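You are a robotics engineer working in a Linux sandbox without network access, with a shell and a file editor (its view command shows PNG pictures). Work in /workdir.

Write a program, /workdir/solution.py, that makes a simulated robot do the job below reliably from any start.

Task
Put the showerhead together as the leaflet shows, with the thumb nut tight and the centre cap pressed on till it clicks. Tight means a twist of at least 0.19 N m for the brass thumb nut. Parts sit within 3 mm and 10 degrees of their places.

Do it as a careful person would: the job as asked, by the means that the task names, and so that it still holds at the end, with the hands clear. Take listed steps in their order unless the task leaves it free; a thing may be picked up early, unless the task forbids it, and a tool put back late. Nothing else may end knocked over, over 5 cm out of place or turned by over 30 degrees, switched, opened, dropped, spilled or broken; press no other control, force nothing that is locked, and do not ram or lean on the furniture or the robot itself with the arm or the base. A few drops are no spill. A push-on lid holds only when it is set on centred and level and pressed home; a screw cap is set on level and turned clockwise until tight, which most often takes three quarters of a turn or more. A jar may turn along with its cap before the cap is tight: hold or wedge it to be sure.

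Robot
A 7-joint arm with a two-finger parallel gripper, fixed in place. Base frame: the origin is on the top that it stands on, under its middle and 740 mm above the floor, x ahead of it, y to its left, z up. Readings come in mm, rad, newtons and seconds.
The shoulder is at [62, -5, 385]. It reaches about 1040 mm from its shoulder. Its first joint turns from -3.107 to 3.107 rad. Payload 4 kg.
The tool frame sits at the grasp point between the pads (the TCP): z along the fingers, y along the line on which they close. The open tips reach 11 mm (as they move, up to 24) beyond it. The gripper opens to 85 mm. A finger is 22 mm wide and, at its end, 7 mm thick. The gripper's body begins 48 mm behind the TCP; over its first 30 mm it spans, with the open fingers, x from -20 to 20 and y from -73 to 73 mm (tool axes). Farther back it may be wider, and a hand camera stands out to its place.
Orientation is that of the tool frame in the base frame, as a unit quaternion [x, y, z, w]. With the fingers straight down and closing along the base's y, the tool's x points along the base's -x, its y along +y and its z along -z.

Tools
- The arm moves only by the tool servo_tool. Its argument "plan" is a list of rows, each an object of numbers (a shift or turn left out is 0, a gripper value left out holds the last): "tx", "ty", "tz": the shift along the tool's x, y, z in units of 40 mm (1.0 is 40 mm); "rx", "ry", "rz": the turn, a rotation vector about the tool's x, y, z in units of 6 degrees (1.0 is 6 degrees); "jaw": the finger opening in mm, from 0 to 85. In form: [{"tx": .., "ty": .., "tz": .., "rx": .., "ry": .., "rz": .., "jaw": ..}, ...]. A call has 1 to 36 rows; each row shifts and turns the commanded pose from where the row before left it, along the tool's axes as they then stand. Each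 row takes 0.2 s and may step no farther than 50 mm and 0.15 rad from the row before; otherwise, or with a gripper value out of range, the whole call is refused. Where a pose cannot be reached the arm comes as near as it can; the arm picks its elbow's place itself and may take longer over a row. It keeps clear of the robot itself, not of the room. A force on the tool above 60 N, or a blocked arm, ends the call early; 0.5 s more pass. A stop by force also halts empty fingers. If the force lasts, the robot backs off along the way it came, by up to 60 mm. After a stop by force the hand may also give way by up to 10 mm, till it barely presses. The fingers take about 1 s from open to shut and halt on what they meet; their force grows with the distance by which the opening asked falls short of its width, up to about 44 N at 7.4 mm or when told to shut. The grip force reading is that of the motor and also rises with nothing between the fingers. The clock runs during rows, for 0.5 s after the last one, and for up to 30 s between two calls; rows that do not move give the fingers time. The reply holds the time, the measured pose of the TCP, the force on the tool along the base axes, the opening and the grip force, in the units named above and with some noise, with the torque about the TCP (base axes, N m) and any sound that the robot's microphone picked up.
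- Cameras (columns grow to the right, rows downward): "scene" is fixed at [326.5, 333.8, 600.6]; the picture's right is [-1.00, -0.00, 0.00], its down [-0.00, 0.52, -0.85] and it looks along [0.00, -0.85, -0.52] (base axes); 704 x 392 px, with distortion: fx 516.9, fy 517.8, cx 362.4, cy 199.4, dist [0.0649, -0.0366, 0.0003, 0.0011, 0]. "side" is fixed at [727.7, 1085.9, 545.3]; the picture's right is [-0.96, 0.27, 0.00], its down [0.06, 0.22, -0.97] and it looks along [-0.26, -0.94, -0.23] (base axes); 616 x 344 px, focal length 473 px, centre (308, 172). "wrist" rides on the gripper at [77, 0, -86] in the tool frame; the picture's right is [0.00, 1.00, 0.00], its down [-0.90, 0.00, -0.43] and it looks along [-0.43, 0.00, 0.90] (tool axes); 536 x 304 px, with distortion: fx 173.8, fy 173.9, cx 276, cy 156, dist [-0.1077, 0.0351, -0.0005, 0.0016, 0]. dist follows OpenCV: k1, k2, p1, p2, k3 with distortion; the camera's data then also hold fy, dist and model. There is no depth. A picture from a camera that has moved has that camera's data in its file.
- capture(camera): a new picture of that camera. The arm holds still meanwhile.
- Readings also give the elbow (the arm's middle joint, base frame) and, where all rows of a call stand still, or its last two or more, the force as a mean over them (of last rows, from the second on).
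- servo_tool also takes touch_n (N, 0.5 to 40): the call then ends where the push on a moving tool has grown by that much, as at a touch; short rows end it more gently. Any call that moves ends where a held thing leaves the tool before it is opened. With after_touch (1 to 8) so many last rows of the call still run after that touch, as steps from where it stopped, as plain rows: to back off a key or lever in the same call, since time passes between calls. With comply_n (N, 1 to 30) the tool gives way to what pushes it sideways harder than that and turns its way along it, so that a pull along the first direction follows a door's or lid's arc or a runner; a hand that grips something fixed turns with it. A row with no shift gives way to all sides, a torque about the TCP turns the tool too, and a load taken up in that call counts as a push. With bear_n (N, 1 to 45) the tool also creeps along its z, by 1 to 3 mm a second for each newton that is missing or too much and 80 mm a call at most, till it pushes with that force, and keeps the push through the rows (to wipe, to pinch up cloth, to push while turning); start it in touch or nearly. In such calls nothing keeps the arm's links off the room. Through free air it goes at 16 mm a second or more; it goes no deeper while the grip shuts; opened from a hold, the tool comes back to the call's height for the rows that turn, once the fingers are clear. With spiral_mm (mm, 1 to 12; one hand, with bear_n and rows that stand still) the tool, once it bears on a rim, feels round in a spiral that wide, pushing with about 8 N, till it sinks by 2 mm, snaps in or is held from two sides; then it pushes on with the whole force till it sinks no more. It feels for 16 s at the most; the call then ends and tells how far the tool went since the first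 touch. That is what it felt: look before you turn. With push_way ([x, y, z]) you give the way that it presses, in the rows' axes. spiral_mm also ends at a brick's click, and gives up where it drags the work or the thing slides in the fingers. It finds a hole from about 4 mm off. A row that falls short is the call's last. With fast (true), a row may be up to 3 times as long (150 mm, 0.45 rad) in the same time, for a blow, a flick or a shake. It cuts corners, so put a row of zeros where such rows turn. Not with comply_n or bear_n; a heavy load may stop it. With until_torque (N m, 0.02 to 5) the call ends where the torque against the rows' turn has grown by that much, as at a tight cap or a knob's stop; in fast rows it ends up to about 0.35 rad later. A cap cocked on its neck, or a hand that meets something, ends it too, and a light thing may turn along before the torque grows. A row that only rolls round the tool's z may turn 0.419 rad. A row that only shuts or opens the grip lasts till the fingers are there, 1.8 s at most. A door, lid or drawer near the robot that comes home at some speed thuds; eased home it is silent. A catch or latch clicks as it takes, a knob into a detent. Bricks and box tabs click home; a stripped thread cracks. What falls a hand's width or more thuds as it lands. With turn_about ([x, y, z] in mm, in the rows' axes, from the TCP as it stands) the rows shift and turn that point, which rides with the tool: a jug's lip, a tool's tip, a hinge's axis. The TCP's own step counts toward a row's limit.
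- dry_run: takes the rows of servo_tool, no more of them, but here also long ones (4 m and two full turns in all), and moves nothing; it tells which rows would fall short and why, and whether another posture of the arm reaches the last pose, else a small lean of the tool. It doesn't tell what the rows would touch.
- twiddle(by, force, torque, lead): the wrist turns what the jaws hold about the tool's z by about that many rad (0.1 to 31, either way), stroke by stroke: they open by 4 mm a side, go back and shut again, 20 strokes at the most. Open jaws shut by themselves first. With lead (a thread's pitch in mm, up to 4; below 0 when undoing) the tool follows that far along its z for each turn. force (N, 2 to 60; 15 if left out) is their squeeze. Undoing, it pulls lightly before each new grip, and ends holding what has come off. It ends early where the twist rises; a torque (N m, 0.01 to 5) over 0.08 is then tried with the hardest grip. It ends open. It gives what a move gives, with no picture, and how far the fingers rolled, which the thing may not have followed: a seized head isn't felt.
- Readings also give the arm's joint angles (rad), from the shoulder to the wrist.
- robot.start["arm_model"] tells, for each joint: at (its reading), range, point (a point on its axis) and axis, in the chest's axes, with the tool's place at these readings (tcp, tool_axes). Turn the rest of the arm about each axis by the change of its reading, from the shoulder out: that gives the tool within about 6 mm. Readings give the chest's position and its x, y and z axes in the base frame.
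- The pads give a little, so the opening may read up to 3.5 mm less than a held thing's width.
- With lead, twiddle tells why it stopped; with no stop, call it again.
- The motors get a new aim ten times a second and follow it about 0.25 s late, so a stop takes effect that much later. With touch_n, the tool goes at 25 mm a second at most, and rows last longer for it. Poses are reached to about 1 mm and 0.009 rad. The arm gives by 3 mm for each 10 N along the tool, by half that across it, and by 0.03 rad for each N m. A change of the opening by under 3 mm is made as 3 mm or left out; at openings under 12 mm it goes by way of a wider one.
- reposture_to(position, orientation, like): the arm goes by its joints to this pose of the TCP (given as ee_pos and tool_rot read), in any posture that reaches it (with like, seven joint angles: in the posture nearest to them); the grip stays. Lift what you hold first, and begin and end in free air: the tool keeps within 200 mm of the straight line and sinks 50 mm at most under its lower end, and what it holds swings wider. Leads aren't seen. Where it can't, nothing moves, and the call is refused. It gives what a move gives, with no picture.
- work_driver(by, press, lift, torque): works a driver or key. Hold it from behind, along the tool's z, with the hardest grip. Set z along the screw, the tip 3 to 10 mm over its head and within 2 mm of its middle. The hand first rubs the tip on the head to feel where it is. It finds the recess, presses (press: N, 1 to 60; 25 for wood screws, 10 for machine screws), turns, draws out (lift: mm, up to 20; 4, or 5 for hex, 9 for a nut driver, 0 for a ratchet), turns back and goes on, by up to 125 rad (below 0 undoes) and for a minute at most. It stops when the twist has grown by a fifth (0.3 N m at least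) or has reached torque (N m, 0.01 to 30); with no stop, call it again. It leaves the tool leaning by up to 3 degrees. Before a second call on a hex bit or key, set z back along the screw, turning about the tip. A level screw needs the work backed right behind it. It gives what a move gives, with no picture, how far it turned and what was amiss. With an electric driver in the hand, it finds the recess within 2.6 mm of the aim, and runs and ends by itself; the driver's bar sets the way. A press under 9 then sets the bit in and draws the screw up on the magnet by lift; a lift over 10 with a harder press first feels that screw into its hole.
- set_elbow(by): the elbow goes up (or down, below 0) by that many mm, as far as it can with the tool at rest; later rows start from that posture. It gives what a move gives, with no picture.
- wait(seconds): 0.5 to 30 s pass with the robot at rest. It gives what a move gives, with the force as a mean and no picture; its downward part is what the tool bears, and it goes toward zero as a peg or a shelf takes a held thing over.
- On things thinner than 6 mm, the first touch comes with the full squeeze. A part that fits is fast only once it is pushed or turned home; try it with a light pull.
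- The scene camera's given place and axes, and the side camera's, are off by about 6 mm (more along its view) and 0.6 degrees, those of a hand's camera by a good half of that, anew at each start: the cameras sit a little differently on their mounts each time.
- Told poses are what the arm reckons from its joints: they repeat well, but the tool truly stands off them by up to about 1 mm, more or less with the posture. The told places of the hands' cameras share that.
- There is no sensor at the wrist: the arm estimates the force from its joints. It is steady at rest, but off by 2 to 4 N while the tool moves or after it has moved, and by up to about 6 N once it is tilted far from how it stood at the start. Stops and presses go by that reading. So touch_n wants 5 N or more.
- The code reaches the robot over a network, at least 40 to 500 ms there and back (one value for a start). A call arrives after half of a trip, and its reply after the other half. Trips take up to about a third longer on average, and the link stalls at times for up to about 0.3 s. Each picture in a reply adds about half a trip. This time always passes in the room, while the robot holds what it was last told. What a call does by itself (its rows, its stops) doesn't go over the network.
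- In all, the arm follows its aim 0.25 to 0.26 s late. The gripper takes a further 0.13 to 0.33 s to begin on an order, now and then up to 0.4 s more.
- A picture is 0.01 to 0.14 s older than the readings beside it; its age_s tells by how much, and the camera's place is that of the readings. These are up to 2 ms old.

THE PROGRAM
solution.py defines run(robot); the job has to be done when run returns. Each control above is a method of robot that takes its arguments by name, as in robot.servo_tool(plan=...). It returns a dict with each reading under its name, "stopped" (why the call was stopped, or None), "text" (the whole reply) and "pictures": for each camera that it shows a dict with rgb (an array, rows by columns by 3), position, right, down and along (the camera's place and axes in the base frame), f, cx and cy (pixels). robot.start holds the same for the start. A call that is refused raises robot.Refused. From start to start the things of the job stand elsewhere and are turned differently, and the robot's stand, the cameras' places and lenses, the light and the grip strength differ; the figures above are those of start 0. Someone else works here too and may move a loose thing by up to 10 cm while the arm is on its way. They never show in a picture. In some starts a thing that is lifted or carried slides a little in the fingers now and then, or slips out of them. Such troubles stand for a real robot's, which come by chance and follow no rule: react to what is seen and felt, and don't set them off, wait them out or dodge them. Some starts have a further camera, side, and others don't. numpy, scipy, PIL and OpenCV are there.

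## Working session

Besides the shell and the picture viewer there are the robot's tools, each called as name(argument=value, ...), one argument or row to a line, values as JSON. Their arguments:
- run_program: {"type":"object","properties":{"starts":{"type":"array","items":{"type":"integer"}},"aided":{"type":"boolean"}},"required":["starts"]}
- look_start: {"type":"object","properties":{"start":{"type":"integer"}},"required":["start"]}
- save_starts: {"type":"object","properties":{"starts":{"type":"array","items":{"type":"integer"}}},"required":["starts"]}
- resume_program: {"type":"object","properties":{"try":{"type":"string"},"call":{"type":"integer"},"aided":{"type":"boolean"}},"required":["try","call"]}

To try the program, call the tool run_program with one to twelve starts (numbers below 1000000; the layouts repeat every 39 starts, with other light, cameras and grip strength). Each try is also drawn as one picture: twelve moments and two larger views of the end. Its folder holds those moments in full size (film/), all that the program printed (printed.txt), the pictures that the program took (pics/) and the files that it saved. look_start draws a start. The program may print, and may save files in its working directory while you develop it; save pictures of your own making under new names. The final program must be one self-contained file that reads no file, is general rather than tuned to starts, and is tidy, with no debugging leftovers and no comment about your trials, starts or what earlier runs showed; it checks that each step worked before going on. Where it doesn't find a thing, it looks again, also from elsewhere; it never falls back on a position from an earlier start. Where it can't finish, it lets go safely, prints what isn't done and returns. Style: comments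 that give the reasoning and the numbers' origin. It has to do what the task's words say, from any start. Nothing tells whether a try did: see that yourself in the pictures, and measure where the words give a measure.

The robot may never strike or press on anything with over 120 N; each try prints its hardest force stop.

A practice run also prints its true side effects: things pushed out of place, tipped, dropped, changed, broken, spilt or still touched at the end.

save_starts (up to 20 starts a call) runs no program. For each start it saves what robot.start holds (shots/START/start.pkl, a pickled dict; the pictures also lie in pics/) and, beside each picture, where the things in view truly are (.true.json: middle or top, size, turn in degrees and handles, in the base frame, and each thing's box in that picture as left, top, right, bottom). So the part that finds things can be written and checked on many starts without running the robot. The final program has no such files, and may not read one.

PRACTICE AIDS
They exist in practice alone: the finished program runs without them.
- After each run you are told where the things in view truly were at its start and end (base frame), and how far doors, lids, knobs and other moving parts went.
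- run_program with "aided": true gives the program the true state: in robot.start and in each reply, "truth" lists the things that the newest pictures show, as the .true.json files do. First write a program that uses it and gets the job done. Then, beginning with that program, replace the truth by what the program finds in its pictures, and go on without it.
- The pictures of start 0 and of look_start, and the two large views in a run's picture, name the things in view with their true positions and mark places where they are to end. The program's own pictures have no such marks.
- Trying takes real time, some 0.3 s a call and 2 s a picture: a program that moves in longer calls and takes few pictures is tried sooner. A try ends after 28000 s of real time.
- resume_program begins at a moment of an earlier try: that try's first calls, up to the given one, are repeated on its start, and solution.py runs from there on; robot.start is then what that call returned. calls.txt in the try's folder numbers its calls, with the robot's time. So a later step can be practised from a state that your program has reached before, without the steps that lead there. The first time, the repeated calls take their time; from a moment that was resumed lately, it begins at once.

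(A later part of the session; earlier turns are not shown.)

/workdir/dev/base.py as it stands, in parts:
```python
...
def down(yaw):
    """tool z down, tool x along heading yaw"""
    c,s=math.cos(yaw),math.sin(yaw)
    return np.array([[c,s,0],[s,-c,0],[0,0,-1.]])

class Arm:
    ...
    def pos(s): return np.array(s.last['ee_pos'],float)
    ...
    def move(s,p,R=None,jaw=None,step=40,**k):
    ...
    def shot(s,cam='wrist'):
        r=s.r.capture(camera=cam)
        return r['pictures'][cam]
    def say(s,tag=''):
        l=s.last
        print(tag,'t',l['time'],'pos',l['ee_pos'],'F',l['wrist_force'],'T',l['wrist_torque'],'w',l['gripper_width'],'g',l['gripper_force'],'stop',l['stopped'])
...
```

run_program(
  starts=[4],
  aided=true,
)

```text
start 4: the program ran to its end; ended at 40 s after 36 calls; force stops 1, the hardest at 60 N; side effects: none; picture: runs/003_start4/film.png
truly, at the start (base frame, mm): green flow limiter middle [293.0, -359.0, 10.0], turned -73.0 degrees; black seal middle [358.0, -602.0, 20.0], turned 120.0 degrees; orange rotor middle [489.0, -548.0, 5.0], turned 133.0 degrees; white spray chamber middle [388.0, -352.0, 11.0], turned 114.0 degrees; blue nozzle mat middle [397.0, -669.0, 25.0], turned 140.0 degrees; chrome face plate middle [436.0, -737.0, 22.0], turned 105.0 degrees; brass thumb nut middle [208.0, -365.0, 5.0], turned 54.0 degrees; white centre cap middle [114.0, -313.0, 7.0], turned 27.0 degrees; leaflet middle [35.0, -691.0, 133.0], turned 131.0 degrees
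truly, at the end (base frame, mm): green flow limiter middle [293.0, -359.0, 10.0], turned -73.0 degrees; black seal middle [358.0, -602.0, 20.0], turned 120.0 degrees; orange rotor middle [489.0, -548.0, 5.0], turned 133.0 degrees; white spray chamber middle [388.0, -352.0, 11.0], turned 114.0 degrees; blue nozzle mat middle [397.0, -669.0, 25.0], turned 140.0 degrees; chrome face plate middle [436.0, -737.0, 22.0], turned 105.0 degrees; brass thumb nut middle [208.0, -365.0, 5.0], turned 54.0 degrees; white centre cap middle [114.0, -313.0, 7.0], turned 27.0 degrees; leaflet middle [35.0, -691.0, 133.0], turned 131.0 degrees; oak peg board middle [397.0, -669.0, 13.0], turned 120.0 degrees
 [123.1, -183.9, 758.0]
joints allow a turn about the tool's z of: [2.094, -5.934]
chest position: [0.0, -0.0, 384.7]
chest axes: [[1.0, 0.0, 0.0], [0.0, 1.0, 0.0], [0.0, 0.0, 1.0]]
dict_keys(['stopped', 'text', 'time', 'ee_pos', 'tool_rot', 'wrist_force', 'wrist_torque', 'gripper_width', 'gripper_force', 'joint angles', 'elbow', "joints allow a turn about the tool's z of", 'chest position', 'chest axes', 'truth', 'pictures']) dict_keys([])
taken dict_keys(['stopped', 'text', 'taken', 'truth', 'pictures'])
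clear 152.56915478401024 [ 154.42488604 -587.1855304   215.16937087]
 t 6.1 pos [154.3, -586.8, 215.4] F [1.1, 0.8, -3.2] T [-0.28, 0.59, -0.15] w 85.3 g 0.0 stop None
clear 46.26013642524588 [ 138.25903799 -733.73958705  193.88073997]
 t 10.6 pos [136.9, -733.7, 193.3] F [1.2, -0.9, -1.8] T [-0.1, 0.41, -0.28] w 85.3 g 0.2 stop None
clear 46.2601364252459 [  72.65313509 -658.26862903  193.88073997]
 t 14.8 pos [72.9, -658.1, 194.5] F [0.8, 0.0, 0.0] T [0.14, 0.22, -0.2] w 85.3 g 0.1 stop None
clear 46.260136425245925 [   7.04723219 -582.79767101  193.88073997]
 t 17.6 pos [8.2, -582.5, 193.5] F [1.3, -0.2, -1.2] T [-0.01, 0.47, -0.11] w 85.3 g 0.1 stop None
clear 46.260136425245946 [  35.97116814 -557.65447708  118.0109454 ]
 t 20.4 pos [35.5, -557.7, 118.4] F [1.3, -0.5, -0.7] T [0.04, 0.32, -0.16] w 85.3 g 0.1 stop None
clear 46.2601364252459 [ 101.57707104 -633.1254351   118.0109454 ]
 t 23.1 pos [102.0, -632.7, 117.3] F [2.2, 0.1, -1.3] T [-0.12, 0.46, -0.12] w 85.3 g 0.0 stop None
clear 46.26013642524592 [ 167.18297394 -708.59639312  118.0109454 ]
 t 26.5 pos [167.3, -709.4, 118.9] F [0.4, 1.0, -0.7] T [0.03, 0.29, -0.01] w 85.3 g 0.1 stop None
clear 46.26013642524588 [ 191.00268591 -687.89023341   55.52993811]
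 t 29.7 pos [191.0, -686.6, 54.7] F [-0.3, 0.5, -1.3] T [-0.13, 0.37, -0.02] w 85.3 g 0.1 stop None
clear 46.26013642524588 [ 125.39678301 -612.41927539   55.52993811]
STOP stopped in row 3: the force on the tool passed its limit at 60 N (the readings are from after the stop); the commanded pose is now the measured one
 t 33.4 pos [125.7, -612.5, 54.7] F [0.2, 1.7, -0.4] T [0.01, 0.29, 0.13] w 85.3 g 0.1 stop None
clear 46.26013642524595 [  53.23028982 -529.40122157   55.52993811]
 t 36.2 pos [52.7, -530.0, 55.5] F [0.2, 0.1, -0.9] T [-0.04, 0.36, -0.23] w 85.3 g 0.2 stop None
clear 152.56915478401024 [ 154.42488604 -587.1855304   215.16937087]
 t 39.4 pos [154.4, -588.0, 215.1] F [0.3, 0.1, -1.8] T [-0.04, 0.46, 0.0] w 85.3 g 0.1 stop None
```

```bash
cd /workdir; ls runs/003_start4 runs/003_start4/pics; head -c 5000 runs/003_start4/printed.txt | tail -c 3000; cat runs/003_start4/calls.txt | head -20; python3 -c "
import cv2,glob,numpy as np
f=sorted(glob.glob('runs/003_start4/pics/*wrist.png'));print(f)
ims=[cv2.resize(cv2.imread(x),None,fx=1.8,fy=1.8,interpolation=cv2.INTER_CUBIC) for x in f]
cv2.imwrite('dev/a.png',np.vstack([np.hstack(ims[j:j+2]) for j in (2,4,6)]))
cv2.imwrite('dev/b.png',np.vstack([np.hstack(ims[j:j+2]) for j in (8,10)]))
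"
```

```text
runs/003_start4:
calls.txt
film
film.png
pics
printed.txt
solution.py

runs/003_start4/pics:
000_scene.json
000_scene.png
000_side.json
000_side.png
000_wrist.json
000_wrist.png
002_wrist.json
002_wrist.png
003_scene.json
003_scene.png
006_wrist.json
006_wrist.png
010_wrist.json
010_wrist.png
014_wrist.json
014_wrist.png
017_wrist.json
017_wrist.png
021_wrist.json
021_wrist.png
024_wrist.json
024_wrist.png
028_wrist.json
028_wrist.png
031_wrist.json
031_wrist.png
035_wrist.json
035_wrist.png
038_wrist.json
038_wrist.png
042_wrist.json
042_wrist.png
'centre': [114.0, -313.0, 7.0], 'size': [24.0, 24.0, 13.0], 'yaw': 27.0, 'tilt': 0, 'foot_top_z': [0.0, 13.0]}, {'name': 'leaflet', 'centre': [35.0, -691.0, 133.0], 'size': [420.0, 193.0, 265.0], 'yaw': 131.0, 'tilt': 0, 'foot_top_z': [0.0, 265.0]}]
time: 1.2
ee_pos: [200.0, -450.1, 300.1]
tool_rot: [0.0, 1.0, 0.0, -0.002]
wrist_force: [0.1, -1.2, 0.2]
wrist_torque: [0.07, -0.02, 0.12]
gripper_width: 85.3
gripper_force: 0.0
joint angles: [-1.215, 0.48, 0.082, 1.583, -0.038, 1.082, -1.836]
elbow: [123.1, -183.9, 758.0]
joints allow a turn about the tool's z of: [2.094, -5.934]
chest position: [0.0, -0.0, 384.7]
chest axes: [[1.0, 0.0, 0.0], [0.0, 1.0, 0.0], [0.0, 0.0, 1.0]]
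dict_keys(['stopped', 'text', 'time', 'ee_pos', 'tool_rot', 'wrist_force', 'wrist_torque', 'gripper_width', 'gripper_force', 'joint angles', 'elbow', "joints allow a turn about the tool's z of", 'chest position', 'chest axes', 'truth', 'pictures']) dict_keys([])
taken dict_keys(['stopped', 'text', 'taken', 'truth', 'pictures'])
clear 152.56915478401024 [ 154.42488604 -587.1855304   215.16937087]
 t 6.1 pos [154.3, -586.8, 215.4] F [1.1, 0.8, -3.2] T [-0.28, 0.59, -0.15] w 85.3 g 0.0 stop None
clear 46.26013642524588 [ 138.25903799 -733.73958705  193.88073997]
 t 10.6 pos [136.9, -733.7, 193.3] F [1.2, -0.9, -1.8] T [-0.1, 0.41, -0.28] w 85.3 g 0.2 stop None
clear 46.2601364252459 [  72.65313509 -658.26862903  193.88073997]
 t 14.8 pos [72.9, -658.1, 194.5] F [0.8, 0.0, 0.0] T [0.14, 0.22, -0.2] w 85.3 g 0.1 stop None
clear 46.260136425245925 [   7.04723219 -582.79767101  193.88073997]
 t 17.6 pos [8.2, -582.5, 193.5] F [1.3, -0.2, -1.2] T [-0.01, 0.47, -0.11] w 85.3 g 0.1 stop None
clear 46.260136425245946 [  35.97116814 -557.65447708  118.0109454 ]
 t 20.4 pos [35.5, -557.7, 118.4] F [1.3, -0.5, -0.7] T [0.04, 0.32, -0.16] w 85.3 g 0.1 stop None
clear 46.2601364252459 [ 101.57707104 -633.1254351   118.0109454 ]
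 t 23.1 pos [102.0, -632.7, 117.3] F [2.2, 0.1, -1.3] T [-0.12, 0.46, -0.12] w 85.3 g 0.0 stop None
clear 46.26013642524592 [ 167.18297394 -708.59639312  118.0109454 ]
 t 26.5 pos [167.3, -709.4, 118.9] F [0.4, 1.0, -0.7] T [0.03, 0.29, -0.01] w 85.3 g 0.1 stop None
clear 46.26013642524588 [ 191.00268591 -687.89023341   55.52993811]
 t 29.7 pos [191.0, -686.6, 54.7] F [-0.3, 0.5, -1.3] T [-0.13, 0.37, -0.02] w 85.3 g 0.1 stop None
clear 46.26013642524588 [ 125.39678301 -612.41927539   55.52993811]
STOP stopped in row 3: the force on the tool passed its limit at 60 N (the readings are from after the stop); the commanded pose is now the measured one
 t 33.4 pos [125.7, -612.5, 54.7] F [0.2, 1.7, -0.4] T [0.01, 0.29, 0.13] w 85.3 g 0.1 stop None
clear 46.26013642524595 [  53.23028982 -529.40122157   55.52993811]
 t 36.2 pos [52.7, -530.0, 55.5] F [0.2, 0.1, -0.9] T [-0.04, 0.36, -0.23] w 85.3 g 0.2 stop None
clear 152.56915478401024 [ 154.42488604 -587.1855304   215.16937087]
 t 39.4 pos [154.4, -588.0, 215.1] F [0.3, 0.1, -1.8] T [-0.04, 0.46, 0.0] w 85.3 g 0.1 stop None
1 1.2 s servo_tool
2 1.5 s capture
3 1.9 s capture
4 5.2 s servo_tool
5 6.1 s servo_tool
6 6.4 s capture
7 8.8 s servo_tool
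8 10.6 s servo_tool
9 10.8 s capture
10 13.1 s servo_tool
11 14.8 s servo_tool
12 15.0 s capture
13 16.7 s servo_tool
14 17.6 s servo_tool
15 17.9 s capture
16 19.4 s servo_tool
17 20.4 s servo_tool
18 20.7 s capture
19 22.1 s servo_tool
20 23.1 s servo_tool
['runs/003_start4/pics/000_wrist.png', 'runs/003_start4/pics/002_wrist.png', 'runs/003_start4/pics/006_wrist.png', 'runs/003_start4/pics/010_wrist.png', 'runs/003_start4/pics/014_wrist.png', 'runs/003_start4/pics/017_wrist.png', 'runs/003_start4/pics/021_wrist.png', 'runs/003_start4/pics/024_wrist.png', 'runs/003_start4/pics/028_wrist.png', 'runs/003_start4/pics/031_wrist.png', 'runs/003_start4/pics/035_wrist.png', 'runs/003_start4/pics/038_wrist.png', 'runs/003_start4/pics/042_wrist.png']
```

View /workdir/dev/a.png

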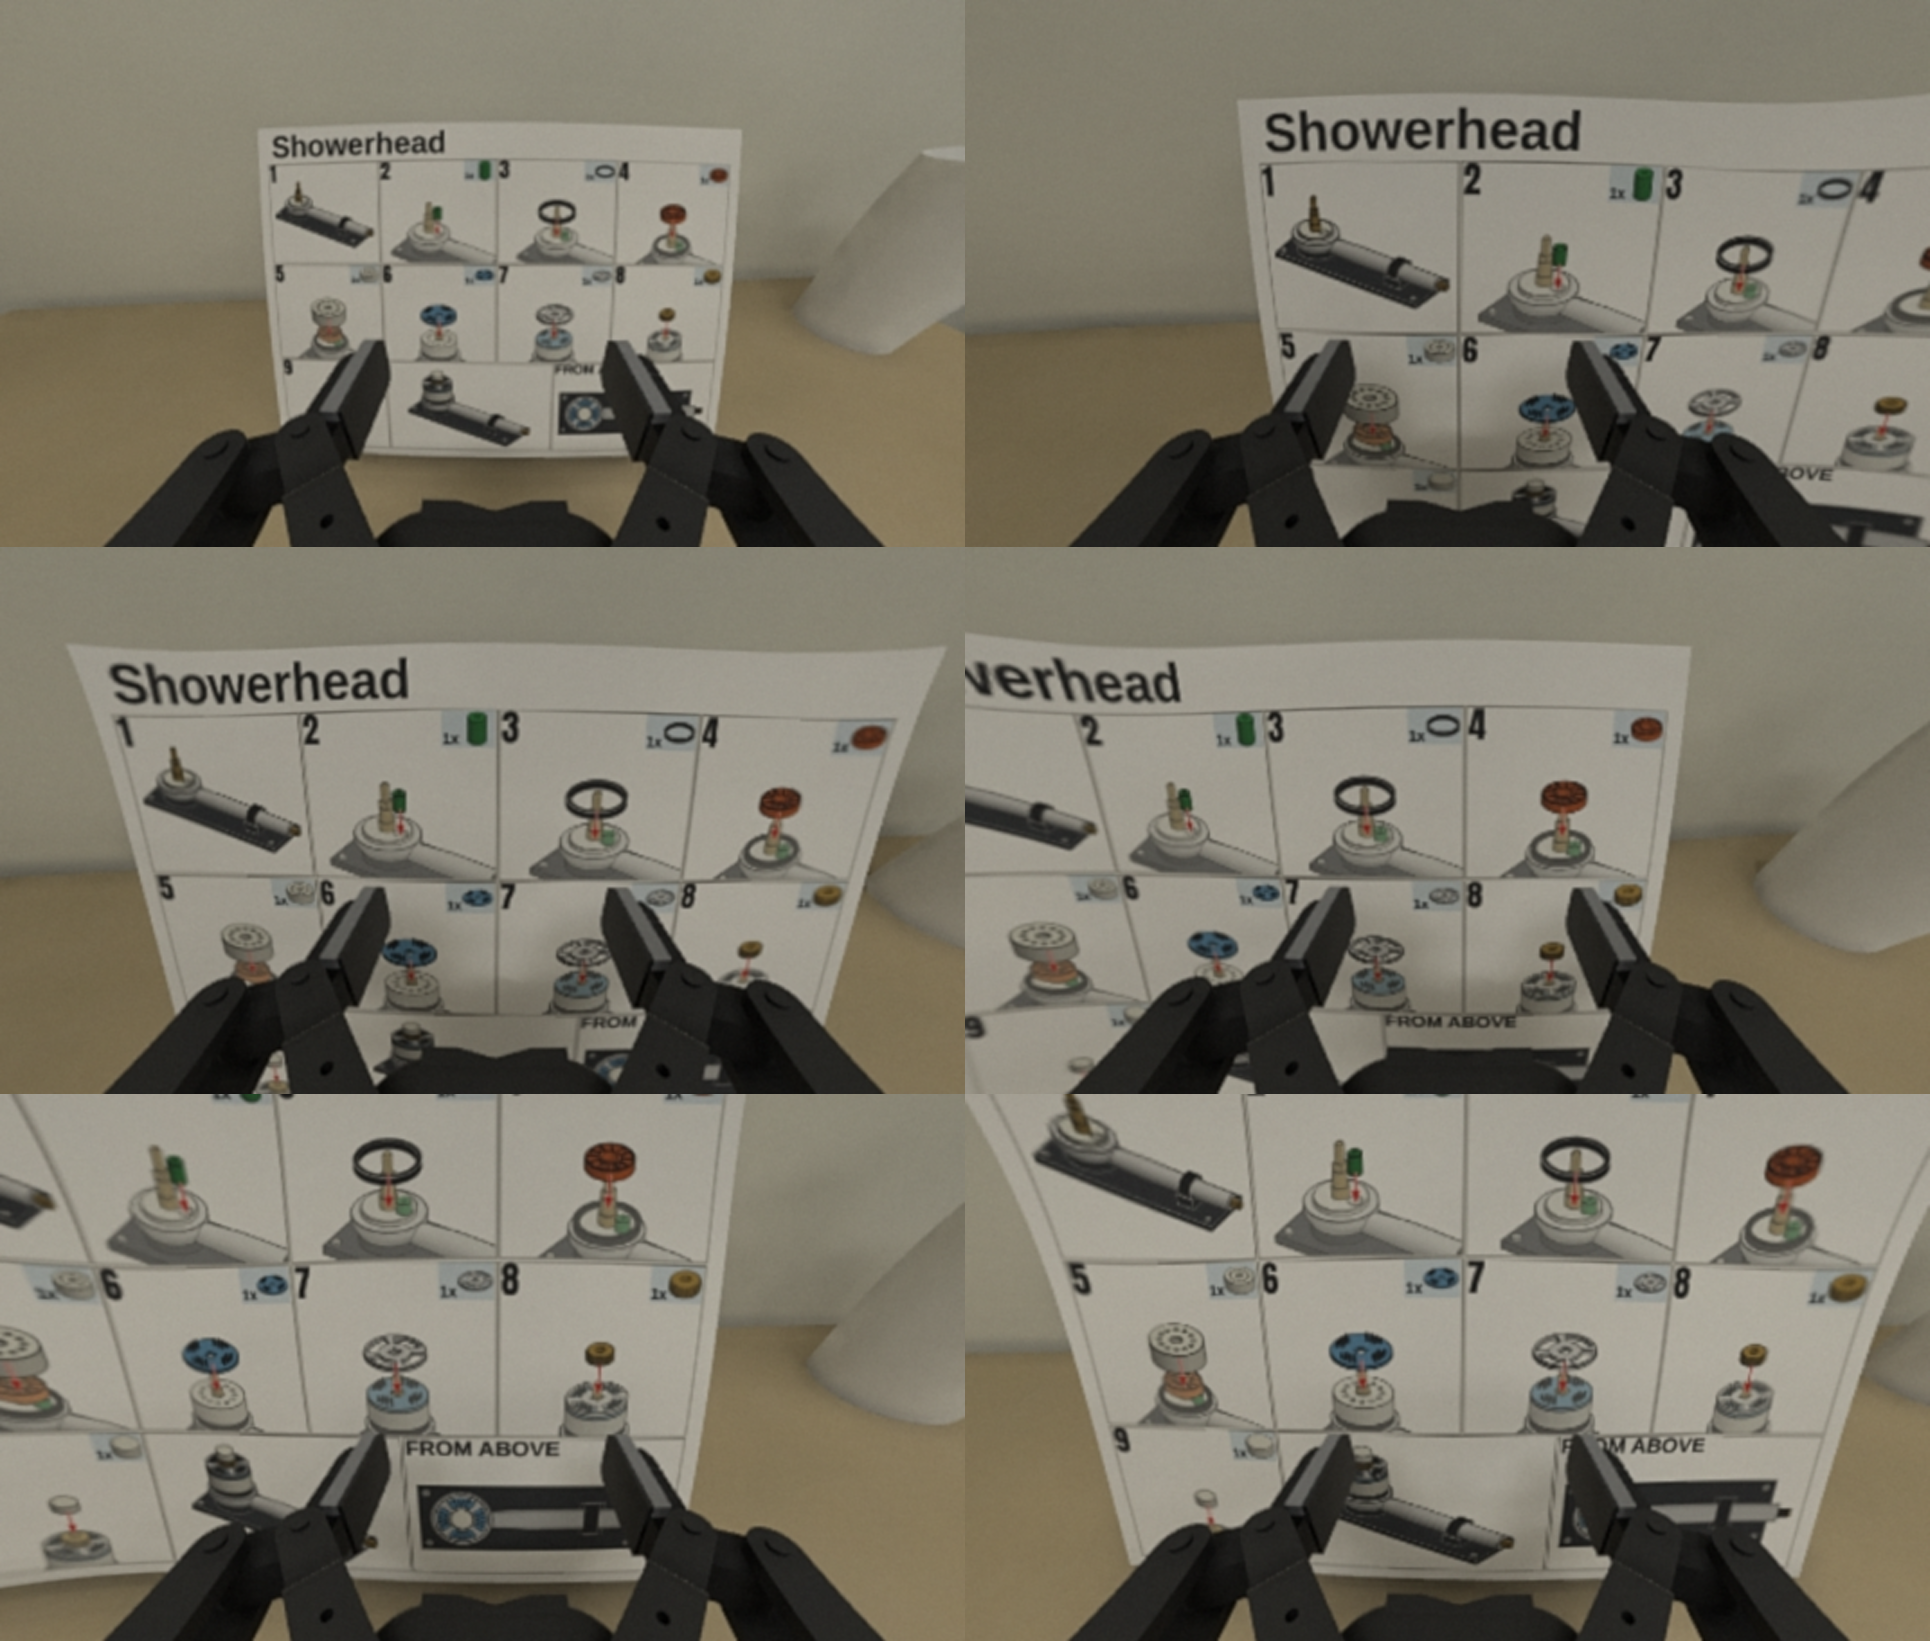

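View /workdir/runs/003_start4/film.png

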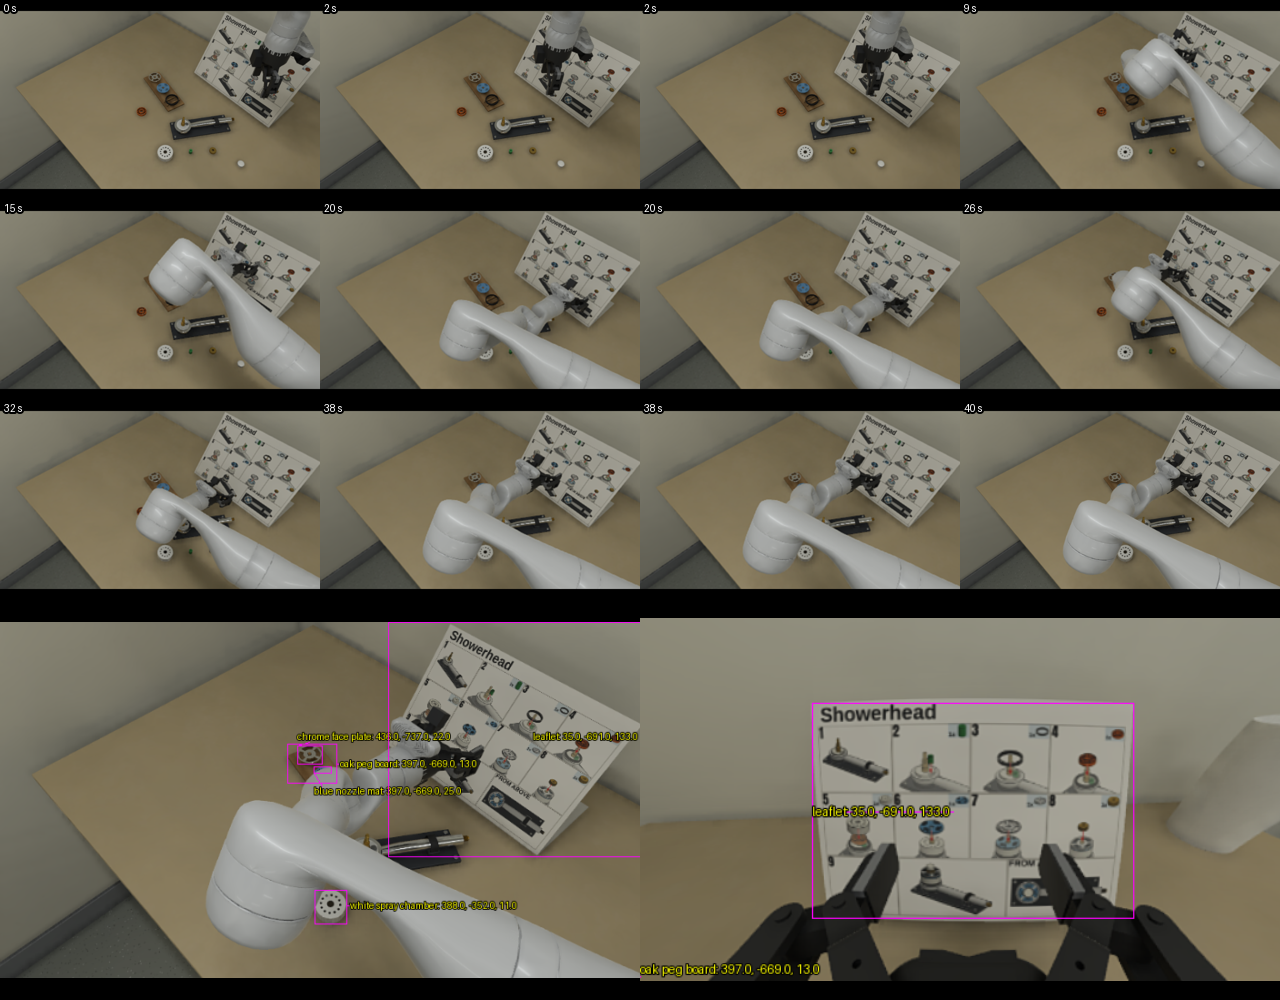

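```bash
cd /workdir; cat > dev/vis.py <<'EOF'
import numpy as np, cv2, json, glob, math
def load(path):
    d=json.load(open(path.replace('.png','.json')))
    for k in ('position','right','down','along','dist'):
        if k in d: d[k]=np.array(d[k],float)
    d['rgb']=cv2.imread(path)[:,:,::-1].copy()
    return d
def KD(p):
    return np.array([[p['f'],0,p['cx']],[0,p.get('fy',p['f']),p['cy']],[0,0,1.]]), np.array(p.get('dist',np.zeros(5)),float)
def proj(p,X):
    X=np.asarray(X,float); d=X-p['position']
    z=d@p['along']; x=d@p['right']/z; y=d@p['down']/z
    k1,k2,p1,p2,k3=p.get('dist',np.zeros(5)); r2=x*x+y*y; g=1+r2*(k1+r2*(k2+r2*k3))
    xd=x*g+2*p1*x*y+p2*(r2+2*x*x); yd=y*g+p1*(r2+2*y*y)+2*p2*x*y
    return np.stack([p['f']*xd+p['cx'],p.get('fy',p['f'])*yd+p['cy']],-1)
def ray(p,uv):
    K,D=KD(p); uv=np.asarray(uv,float).reshape(-1,1,2)
    n=cv2.undistortPointsIter(uv,K,D,None,None,(3,50,1e-9)).reshape(-1,2)
    return n[:,:1]*p['right']+n[:,1:]*p['down']+p['along']
def onz(p,uv,z):
    r=ray(p,uv); return p['position']+r*((z-p['position'][2])/r[:,2:])
def plane(p,o,eu,ev,hu,hv,s):
    """resample picture on the plane o+u*eu+v*ev ; v up"""
    u=np.arange(-hu,hu+1e-9,s); v=np.arange(hv,-hv-1e-9,-s)
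    U,V=np.meshgrid(u,v); X=np.array(o,float)+U[...,None]*np.array(eu,float)+V[...,None]*np.array(ev,float)
    m=proj(p,X).astype(np.float32)
    return cv2.remap(p['rgb'],m[...,0],m[...,1],cv2.INTER_CUBIC)
def ortho(p,c,h,s): return plane(p,c,[1,0,0],[0,1,0],h,h,s)
def save(n,rgb): cv2.imwrite(n,np.ascontiguousarray(rgb[:,:,::-1]))
def grid(ims,n):
    h=max(i.shape[0] for i in ims); w=max(i.shape[1] for i in ims)
    ims=[np.pad(i,((0,h-i.shape[0]),(0,w-i.shape[1]),(0,0))) for i in ims]
    while len(ims)%n: ims.append(np.zeros_like(ims[0]))
    return np.vstack([np.hstack(ims[j:j+n]) for j in range(0,len(ims),n)])
def gain(im,g=None):
    g=g or 250/np.percentile(im,99.5)
    return np.clip(im*g,0,255).astype(np.uint8)
EOF
python3 -c "
import sys; sys.path.insert(0,'dev')
from vis import *
p=load('shots/4/pics/000_scene.png')
print(onz(p,[[402,255]],30), onz(p,[[512,239]],25), onz(p,[[402,235]],75))
p=load('shots/0/pics/000_scene.png')
print(onz(p,[[428,240]],30), onz(p,[[535,236]],25))
a=cv2.imread('runs/003_start4/pics/038_wrist.png')
b=cv2.imread('runs/003_start4/pics/035_wrist.png')
cv2.imwrite('dev/a.png',np.vstack([cv2.resize(x[110:215,170:370],None,fx=5,fy=5,interpolation=cv2.INTER_CUBIC) for x in (a,b)]))
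"
```

```text
[[ 319.74882929 -457.01621156   30.        ]] [[ 114.3067152  -494.56624147   25.        ]] [[ 321.70511982 -469.35281986   75.        ]]
[[ 206.10075858 -455.01208592   30.        ]] [[   0.98743067 -476.29739447   25.        ]]
```

View /workdir/dev/a.png

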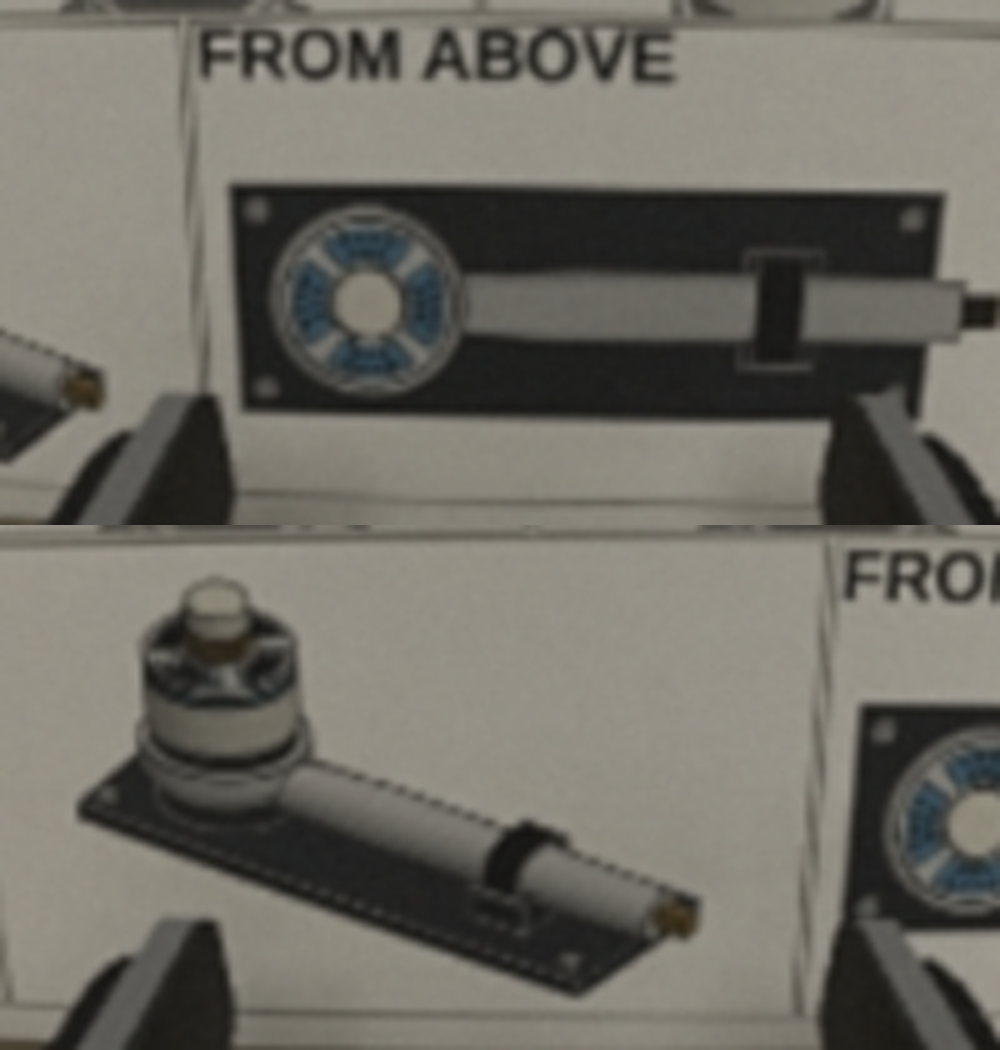

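```bash
cd /workdir; cat > dev/e2.py <<'EOF'
def run(robot):
    a=Arm(robot)
    def go(p,R):
        a.move(p,R); a.say()
    def tilt(yaw,t):
        # tool leaning so that the camera is lower
        return down(yaw)@Rot.from_rotvec([0,-t,0]).as_matrix()
    B=np.array([320,-459.])
    def over(c,z,yaw,back):
        h=np.array([math.cos(yaw),math.sin(yaw)])
        go([*(np.array(c)-back*h),z],down(yaw)); a.shot()
    y0=math.radians(100)
    go([*B,250],down(y0))
    over(B,200,y0,60)
    over(B,115,y0,77)
    over(B,115,y0,20)
    over(B,115,y0,-25)
    go([*B,200],down(y0))
    # low side view
    for yaw in (y0,math.radians(55)):
        h=np.array([math.cos(yaw),math.sin(yaw),0])
        R=tilt(yaw,math.radians(45)); print(R)
        go(np.array([*B,200])+h*20,R)
        go(np.array([*B,115])+h*10,R); a.shot()
        go(np.array([*B,100])+h*40,R); a.shot()
        go(np.array([*B,200])+h*20,R)
    go([*B,200],down(y0))
    for c,z in [((293,-359),50),((388,-352),55),((208,-365),40),((114,-313),40),((489,-548),40),((358,-602),55),((397,-669),55),((436,-737),55)]:
        go([*a.pos[:2],130],down(y0))
        h=np.array([math.cos(y0),math.sin(y0)])
        go([*(np.array(c)-h*0),130],down(y0))
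        go([*(np.array(c)-h*0),z],down(y0)); a.shot()
        go([*(np.array(c)-h*0),130],down(y0))
        if c[0] in (293,388,208,114): 
            go([*(np.array(c)-h*50),130],down(y0)); go([*(np.array(c)-h*40),z+15],down(y0)); a.shot()
        else:
            go([*(np.array(c)-h*60),130],down(y0)); go([*(np.array(c)-h*60),z],down(y0)); a.shot()
EOF
cat dev/base.py dev/e2.py > solution.py
```

```text
(no output)
```

run_program(
  starts=[4],
)

```text
start 4: the program ran to its end; ended at 105 s after 87 calls; force stops 0; side effects: none; picture: runs/004_start4/film.png
truly, at the start (base frame, mm): green flow limiter middle [293.0, -359.0, 10.0], turned -73.0 degrees; black seal middle [358.0, -602.0, 20.0], turned 120.0 degrees; orange rotor middle [489.0, -548.0, 5.0], turned 133.0 degrees; white spray chamber middle [388.0, -352.0, 11.0], turned 114.0 degrees; blue nozzle mat middle [397.0, -669.0, 25.0], turned 140.0 degrees; chrome face plate middle [436.0, -737.0, 22.0], turned 105.0 degrees; brass thumb nut middle [208.0, -365.0, 5.0], turned 54.0 degrees; white centre cap middle [114.0, -313.0, 7.0], turned 27.0 degrees; leaflet middle [35.0, -691.0, 133.0], turned 131.0 degrees
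truly, at the end (base frame, mm): green flow limiter middle [293.0, -359.0, 10.0], turned -73.0 degrees; black seal middle [358.0, -602.0, 20.0], turned 120.0 degrees; orange rotor middle [489.0, -548.0, 5.0], turned 133.0 degrees; white spray chamber middle [388.0, -352.0, 11.0], turned 114.0 degrees; blue nozzle mat middle [397.0, -669.0, 25.0], turned 140.0 degrees; chrome face plate middle [436.0, -737.0, 22.0], turned 105.0 degrees; brass thumb nut middle [208.0, -365.0, 5.0], turned 54.0 degrees; white centre cap middle [114.0, -313.0, 7.0], turned 27.0 degrees; oak peg board middle [397.0, -669.0, 13.0], turned 120.0 degrees; leaflet middle [35.0, -691.0, 133.0], turned 131.0 degrees
 [0.07, 0.04, 0.05] w 85.3 g 0.0 stop None
 t 67.7 pos [121.0, -352.5, 54.1] F [2.7, 0.4, 0.7] T [0.11, 0.42, 0.2] w 85.3 g 0.1 stop None
 t 69.2 pos [121.5, -353.1, 130.8] F [-0.8, 1.4, 0.1] T [-0.19, -0.02, 0.0] w 85.3 g 0.1 stop None
 t 72.2 pos [488.3, -549.0, 127.9] F [0.7, 0.5, 0.0] T [-0.18, 0.03, 0.04] w 85.3 g 0.0 stop None
 t 73.8 pos [489.6, -548.1, 40.1] F [1.5, -1.3, 0.4] T [0.25, 0.34, 0.14] w 85.3 g 0.0 stop None
 t 76.2 pos [488.6, -547.7, 128.3] F [1.3, -1.2, -1.3] T [0.17, 0.28, 0.13] w 85.3 g 0.0 stop None
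 t 78.6 pos [496.1, -591.1, 131.1] F [1.4, -0.2, 0.1] T [0.05, 0.23, 0.04] w 85.3 g 0.1 stop None
 t 79.8 pos [496.4, -594.7, 100.0] F [-0.3, -1.1, 0.5] T [0.3, -0.02, 0.05] w 85.3 g 0.1 stop None
 t 81.1 pos [494.6, -592.8, 129.1] F [2.2, -0.2, -0.9] T [0.06, 0.31, 0.14] w 85.3 g 0.0 stop None
 t 83.7 pos [360.8, -604.6, 131.4] F [1.7, -0.2, -1.5] T [-0.02, 0.25, 0.15] w 85.3 g 0.0 stop None
 t 85.8 pos [356.8, -601.2, 54.2] F [1.7, 0.7, -0.7] T [-0.07, 0.2, 0.13] w 85.3 g 0.0 stop None
 t 87.4 pos [358.5, -601.9, 130.5] F [1.4, -2.5, -1.1] T [0.4, 0.28, 0.1] w 85.3 g 0.0 stop None
 t 88.8 pos [368.3, -660.5, 129.7] F [1.7, 2.4, 0.2] T [-0.34, 0.42, 0.21] w 85.3 g 0.0 stop None
 t 90.2 pos [368.0, -661.9, 54.9] F [2.5, -0.3, -1.2] T [0.07, 0.39, 0.05] w 85.3 g 0.2 stop None
 t 91.8 pos [368.6, -662.5, 129.9] F [3.1, -0.1, -0.7] T [0.0, 0.51, 0.2] w 85.3 g 0.1 stop None
 t 92.9 pos [377.0, -663.4, 130.8] F [2.2, 0.5, -0.8] T [-0.01, 0.33, 0.15] w 85.3 g 0.0 stop None
 t 94.0 pos [384.1, -661.7, 100.3] F [4.4, 1.0, -1.4] T [-0.14, 0.65, 0.11] w 85.3 g 0.1 stop None
 t 95.4 pos [384.8, -662.9, 106.5] F [2.2, 1.2, -0.8] T [-0.21, 0.41, 0.01] w 85.3 g 0.1 stop None
 t 96.3 pos [385.5, -664.7, 107.2] F [2.0, 0.5, -0.5] T [0.09, 0.37, -0.1] w 85.3 g 0.1 stop None
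 t 97.4 pos [385.7, -665.4, 104.9] F [2.7, 0.1, 0.5] T [0.21, 0.62, 0.13] w 85.3 g 0.0 stop None
 t 98.8 pos [385.6, -664.1, 113.9] F [2.3, -1.4, 0.3] T [0.29, 0.26, 0.2] w 85.3 g 0.0 stop None
 t 99.8 pos [386.4, -665.2, 114.9] F [1.1, -1.8, -0.6] T [0.34, 0.2, 0.09] w 85.3 g 0.0 stop None
 t 100.8 pos [387.0, -666.2, 112.3] F [0.6, -2.1, -0.7] T [0.18, 0.15, 0.2] w 85.3 g 0.0 stop None
 t 102.1 pos [387.0, -667.3, 113.9] F [0.8, -2.4, -0.8] T [0.24, 0.14, 0.16] w 85.3 g 0.0 stop None
 t 103.2 pos [387.9, -668.1, 113.2] F [1.1, -2.5, -0.7] T [0.36, 0.21, 0.12] w 85.3 g 0.0 stop None
 t 104.2 pos [388.3, -668.6, 112.8] F [1.5, -1.8, -0.9] T [0.27, 0.24, 0.15] w 85.3 g 0.0 stop None
```

```bash
cd /workdir; cat runs/004_start4/printed.txt | cut -c1-110 | head -64; python3 -c "
import sys; sys.path.insert(0,'dev')
from vis import *
f=sorted(glob.glob('runs/004_start4/pics/*wrist.png'));print([x[-13:-10] for x in f])
save('dev/a.png',grid([gain(load(x)['rgb']) for x in f[1:13]],3))
"
```

```text
 t 2.9 pos [320.7, -459.3, 250.2] F [1.2, 0.1, -1.3] T [0.0, 0.21, 0.19] w 85.3 g 0.0 stop None
 t 4.1 pos [330.1, -518.3, 200.2] F [0.4, -1.8, -1.3] T [0.07, 0.15, 0.1] w 85.3 g 0.0 stop None
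 t 5.8 pos [332.9, -535.0, 115.5] F [0.7, 0.3, 0.6] T [-0.08, 0.09, 0.11] w 85.3 g 0.0 stop None
 t 7.3 pos [323.1, -478.3, 115.2] F [0.2, 0.1, -0.7] T [-0.01, 0.03, 0.11] w 85.3 g 0.1 stop None
 t 8.9 pos [316.7, -434.0, 114.6] F [0.2, -0.3, -1.1] T [0.07, -0.1, 0.11] w 85.3 g 0.1 stop None
 t 10.8 pos [319.5, -460.1, 199.8] F [2.1, -1.3, -1.7] T [0.25, 0.35, 0.03] w 85.3 g 0.1 stop None
[[-0.1227878   0.98480775  0.1227878 ]
 [ 0.69636424  0.17364818 -0.69636424]
 [-0.70710678  0.         -0.70710678]]
 t 13.8 pos [316.4, -439.1, 200.2] F [0.5, -0.4, 1.7] T [0.22, 0.17, -0.05] w 85.3 g 0.0 stop None
 t 15.2 pos [318.8, -448.6, 114.8] F [0.1, 0.2, 1.1] T [0.06, 0.19, 0.0] w 85.3 g 0.1 stop None
 t 16.5 pos [312.1, -419.6, 100.5] F [0.6, -0.2, 0.3] T [0.12, 0.27, 0.09] w 85.3 g 0.0 stop None
 t 19.0 pos [317.6, -439.6, 198.7] F [0.4, -0.2, 1.1] T [0.25, 0.22, -0.11] w 85.3 g 0.0 stop None
[[ 0.40557979  0.81915204 -0.40557979]
 [ 0.57922797 -0.57357644 -0.57922797]
 [-0.70710678  0.         -0.70710678]]
 t 21.9 pos [331.3, -442.1, 201.2] F [1.0, -0.2, -1.0] T [-0.05, 0.28, -0.21] w 85.3 g 0.1 stop None
 t 23.2 pos [326.1, -450.5, 114.3] F [-0.6, -0.4, -0.3] T [0.13, 0.13, 0.11] w 85.3 g 0.1 stop None
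 t 24.7 pos [342.8, -426.8, 100.5] F [-0.7, -1.1, -0.4] T [0.01, 0.08, 0.06] w 85.3 g 0.1 stop None
 t 26.6 pos [331.0, -442.8, 199.9] F [1.1, 0.2, -1.1] T [0.01, 0.4, -0.16] w 85.3 g 0.1 stop None
 t 29.3 pos [319.6, -458.6, 199.3] F [2.2, -0.9, 0.6] T [0.03, 0.26, 0.09] w 85.3 g 0.0 stop None
 t 30.5 pos [319.9, -458.0, 130.4] F [0.1, -2.3, 0.3] T [0.29, 0.07, 0.14] w 85.3 g 0.1 stop None
 t 31.9 pos [292.4, -358.5, 130.1] F [0.6, -0.7, -0.5] T [0.14, 0.15, 0.16] w 85.3 g 0.1 stop None
 t 33.2 pos [293.8, -359.1, 50.2] F [0.6, -0.8, -1.4] T [0.19, 0.15, 0.17] w 85.3 g 0.1 stop None
 t 35.0 pos [292.8, -360.2, 130.5] F [1.7, 0.1, -0.8] T [0.0, 0.26, 0.06] w 85.3 g 0.0 stop None
 t 36.2 pos [300.8, -407.6, 129.1] F [1.7, 0.2, -0.6] T [0.04, 0.29, -0.04] w 85.3 g 0.0 stop None
 t 37.4 pos [300.5, -398.4, 64.5] F [1.2, 1.4, 0.3] T [-0.11, 0.17, -0.07] w 85.3 g 0.0 stop None
 t 39.1 pos [300.5, -398.5, 130.6] F [-1.2, 1.0, -1.0] T [-0.13, -0.15, 0.04] w 85.3 g 0.0 stop None
 t 41.2 pos [387.7, -352.2, 130.5] F [2.4, -0.2, -0.4] T [0.11, 0.36, 0.16] w 85.3 g 0.0 stop None
 t 43.1 pos [388.8, -351.3, 54.6] F [1.8, -0.8, -0.6] T [0.16, 0.37, 0.06] w 85.3 g 0.0 stop None
 t 44.8 pos [388.4, -352.0, 130.6] F [1.4, -0.4, -1.9] T [0.1, 0.22, 0.14] w 85.3 g 0.0 stop None
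 t 45.9 pos [396.6, -400.9, 129.8] F [1.7, -1.5, -0.1] T [0.23, 0.34, 0.18] w 85.3 g 0.1 stop None
 t 47.1 pos [394.8, -391.3, 69.5] F [1.6, -1.5, -0.8] T [0.28, 0.22, 0.12] w 85.3 g 0.2 stop None
 t 49.4 pos [394.9, -391.7, 129.2] F [0.8, -1.5, -0.8] T [0.28, 0.09, 0.13] w 85.3 g 0.1 stop None
 t 51.1 pos [207.8, -364.5, 130.4] F [0.9, 0.8, 0.8] T [0.09, 0.12, 0.13] w 85.3 g 0.1 stop None
 t 52.6 pos [208.8, -364.7, 39.6] F [2.7, 0.3, 0.0] T [-0.04, 0.33, 0.04] w 85.3 g 0.2 stop None
 t 54.3 pos [207.2, -364.6, 130.9] F [0.4, -0.7, -2.2] T [0.06, 0.07, 0.0] w 85.3 g 0.2 stop None
 t 56.2 pos [216.6, -414.6, 130.0] F [0.6, 0.5, -0.7] T [-0.02, 0.19, 0.03] w 85.3 g 0.0 stop None
 t 57.4 pos [215.6, -404.7, 54.7] F [1.6, -0.7, 1.3] T [0.13, 0.3, 0.2] w 85.3 g 0.1 stop None
 t 59.1 pos [214.4, -404.7, 130.1] F [2.3, -0.4, 0.7] T [0.18, 0.41, 0.02] w 85.3 g 0.1 stop None
 t 61.4 pos [115.5, -313.2, 129.9] F [1.4, -0.4, 0.2] T [0.11, 0.26, 0.05] w 85.3 g 0.0 stop None
 t 63.5 pos [112.6, -312.6, 39.6] F [3.0, -0.6, -0.2] T [0.0, 0.56, 0.12] w 85.3 g 0.0 stop None
 t 65.4 pos [114.3, -313.1, 130.6] F [2.6, -0.2, -1.6] T [0.08, 0.32, 0.1] w 85.3 g 0.0 stop None
 t 66.5 pos [122.9, -362.3, 130.0] F [-0.3, -0.4, -1.4] T [0.07, 0.04, 0.05] w 85.3 g 0.0 stop None
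 t 67.7 pos [121.0, -352.5, 54.1] F [2.7, 0.4, 0.7] T [0.11, 0.42, 0.2] w 85.3 g 0.1 stop None
 t 69.2 pos [121.5, -353.1, 130.8] F [-0.8, 1.4, 0.1] T [-0.19, -0.02, 0.0] w 85.3 g 0.1 stop None
 t 72.2 pos [488.3, -549.0, 127.9] F [0.7, 0.5, 0.0] T [-0.18, 0.03, 0.04] w 85.3 g 0.0 stop None
 t 73.8 pos [489.6, -548.1, 40.1] F [1.5, -1.3, 0.4] T [0.25, 0.34, 0.14] w 85.3 g 0.0 stop None
 t 76.2 pos [488.6, -547.7, 128.3] F [1.3, -1.2, -1.3] T [0.17, 0.28, 0.13] w 85.3 g 0.0 stop None
 t 78.6 pos [496.1, -591.1, 131.1] F [1.4, -0.2, 0.1] T [0.05, 0.23, 0.04] w 85.3 g 0.1 stop None
 t 79.8 pos [496.4, -594.7, 100.0] F [-0.3, -1.1, 0.5] T [0.3, -0.02, 0.05] w 85.3 g 0.1 stop None
 t 81.1 pos [494.6, -592.8, 129.1] F [2.2, -0.2, -0.9] T [0.06, 0.31, 0.14] w 85.3 g 0.0 stop None
 t 83.7 pos [360.8, -604.6, 131.4] F [1.7, -0.2, -1.5] T [-0.02, 0.25, 0.15] w 85.3 g 0.0 stop None
 t 85.8 pos [356.8, -601.2, 54.2] F [1.7, 0.7, -0.7] T [-0.07, 0.2, 0.13] w 85.3 g 0.0 stop None
 t 87.4 pos [358.5, -601.9, 130.5] F [1.4, -2.5, -1.1] T [0.4, 0.28, 0.1] w 85.3 g 0.0 stop None
 t 88.8 pos [368.3, -660.5, 129.7] F [1.7, 2.4, 0.2] T [-0.34, 0.42, 0.21] w 85.3 g 0.0 stop None
 t 90.2 pos [368.0, -661.9, 54.9] F [2.5, -0.3, -1.2] T [0.07, 0.39, 0.05] w 85.3 g 0.2 stop None
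 t 91.8 pos [368.6, -662.5, 129.9] F [3.1, -0.1, -0.7] T [0.0, 0.51, 0.2] w 85.3 g 0.1 stop None
 t 92.9 pos [377.0, -663.4, 130.8] F [2.2, 0.5, -0.8] T [-0.01, 0.33, 0.15] w 85.3 g 0.0 stop None
 t 94.0 pos [384.1, -661.7, 100.3] F [4.4, 1.0, -1.4] T [-0.14, 0.65, 0.11] w 85.3 g 0.1 stop None
 t 95.4 pos [384.8, -662.9, 106.5] F [2.2, 1.2, -0.8] T [-0.21, 0.41, 0.01] w 85.3 g 0.1 stop None
 t 96.3 pos [385.5, -664.7, 107.2] F [2.0, 0.5, -0.5] T [0.09, 0.37, -0.1] w 85.3 g 0.1 stop None
 t 97.4 pos [385.7, -665.4, 104.9] F [2.7, 0.1, 0.5] T [0.21, 0.62, 0.13] w 85.3 g 0.0 stop None
 t 98.8 pos [385.6, -664.1, 113.9] F [2.3, -1.4, 0.3] T [0.29, 0.26, 0.2] w 85.3 g 0.0 stop None
['000', '003', '006', '008', '010', '015', '018', '023', '025', '032', '037', '042', '047', '052', '056', '062', '066', '071', '076', '081', '086', '091', '095', '100', '104']
```

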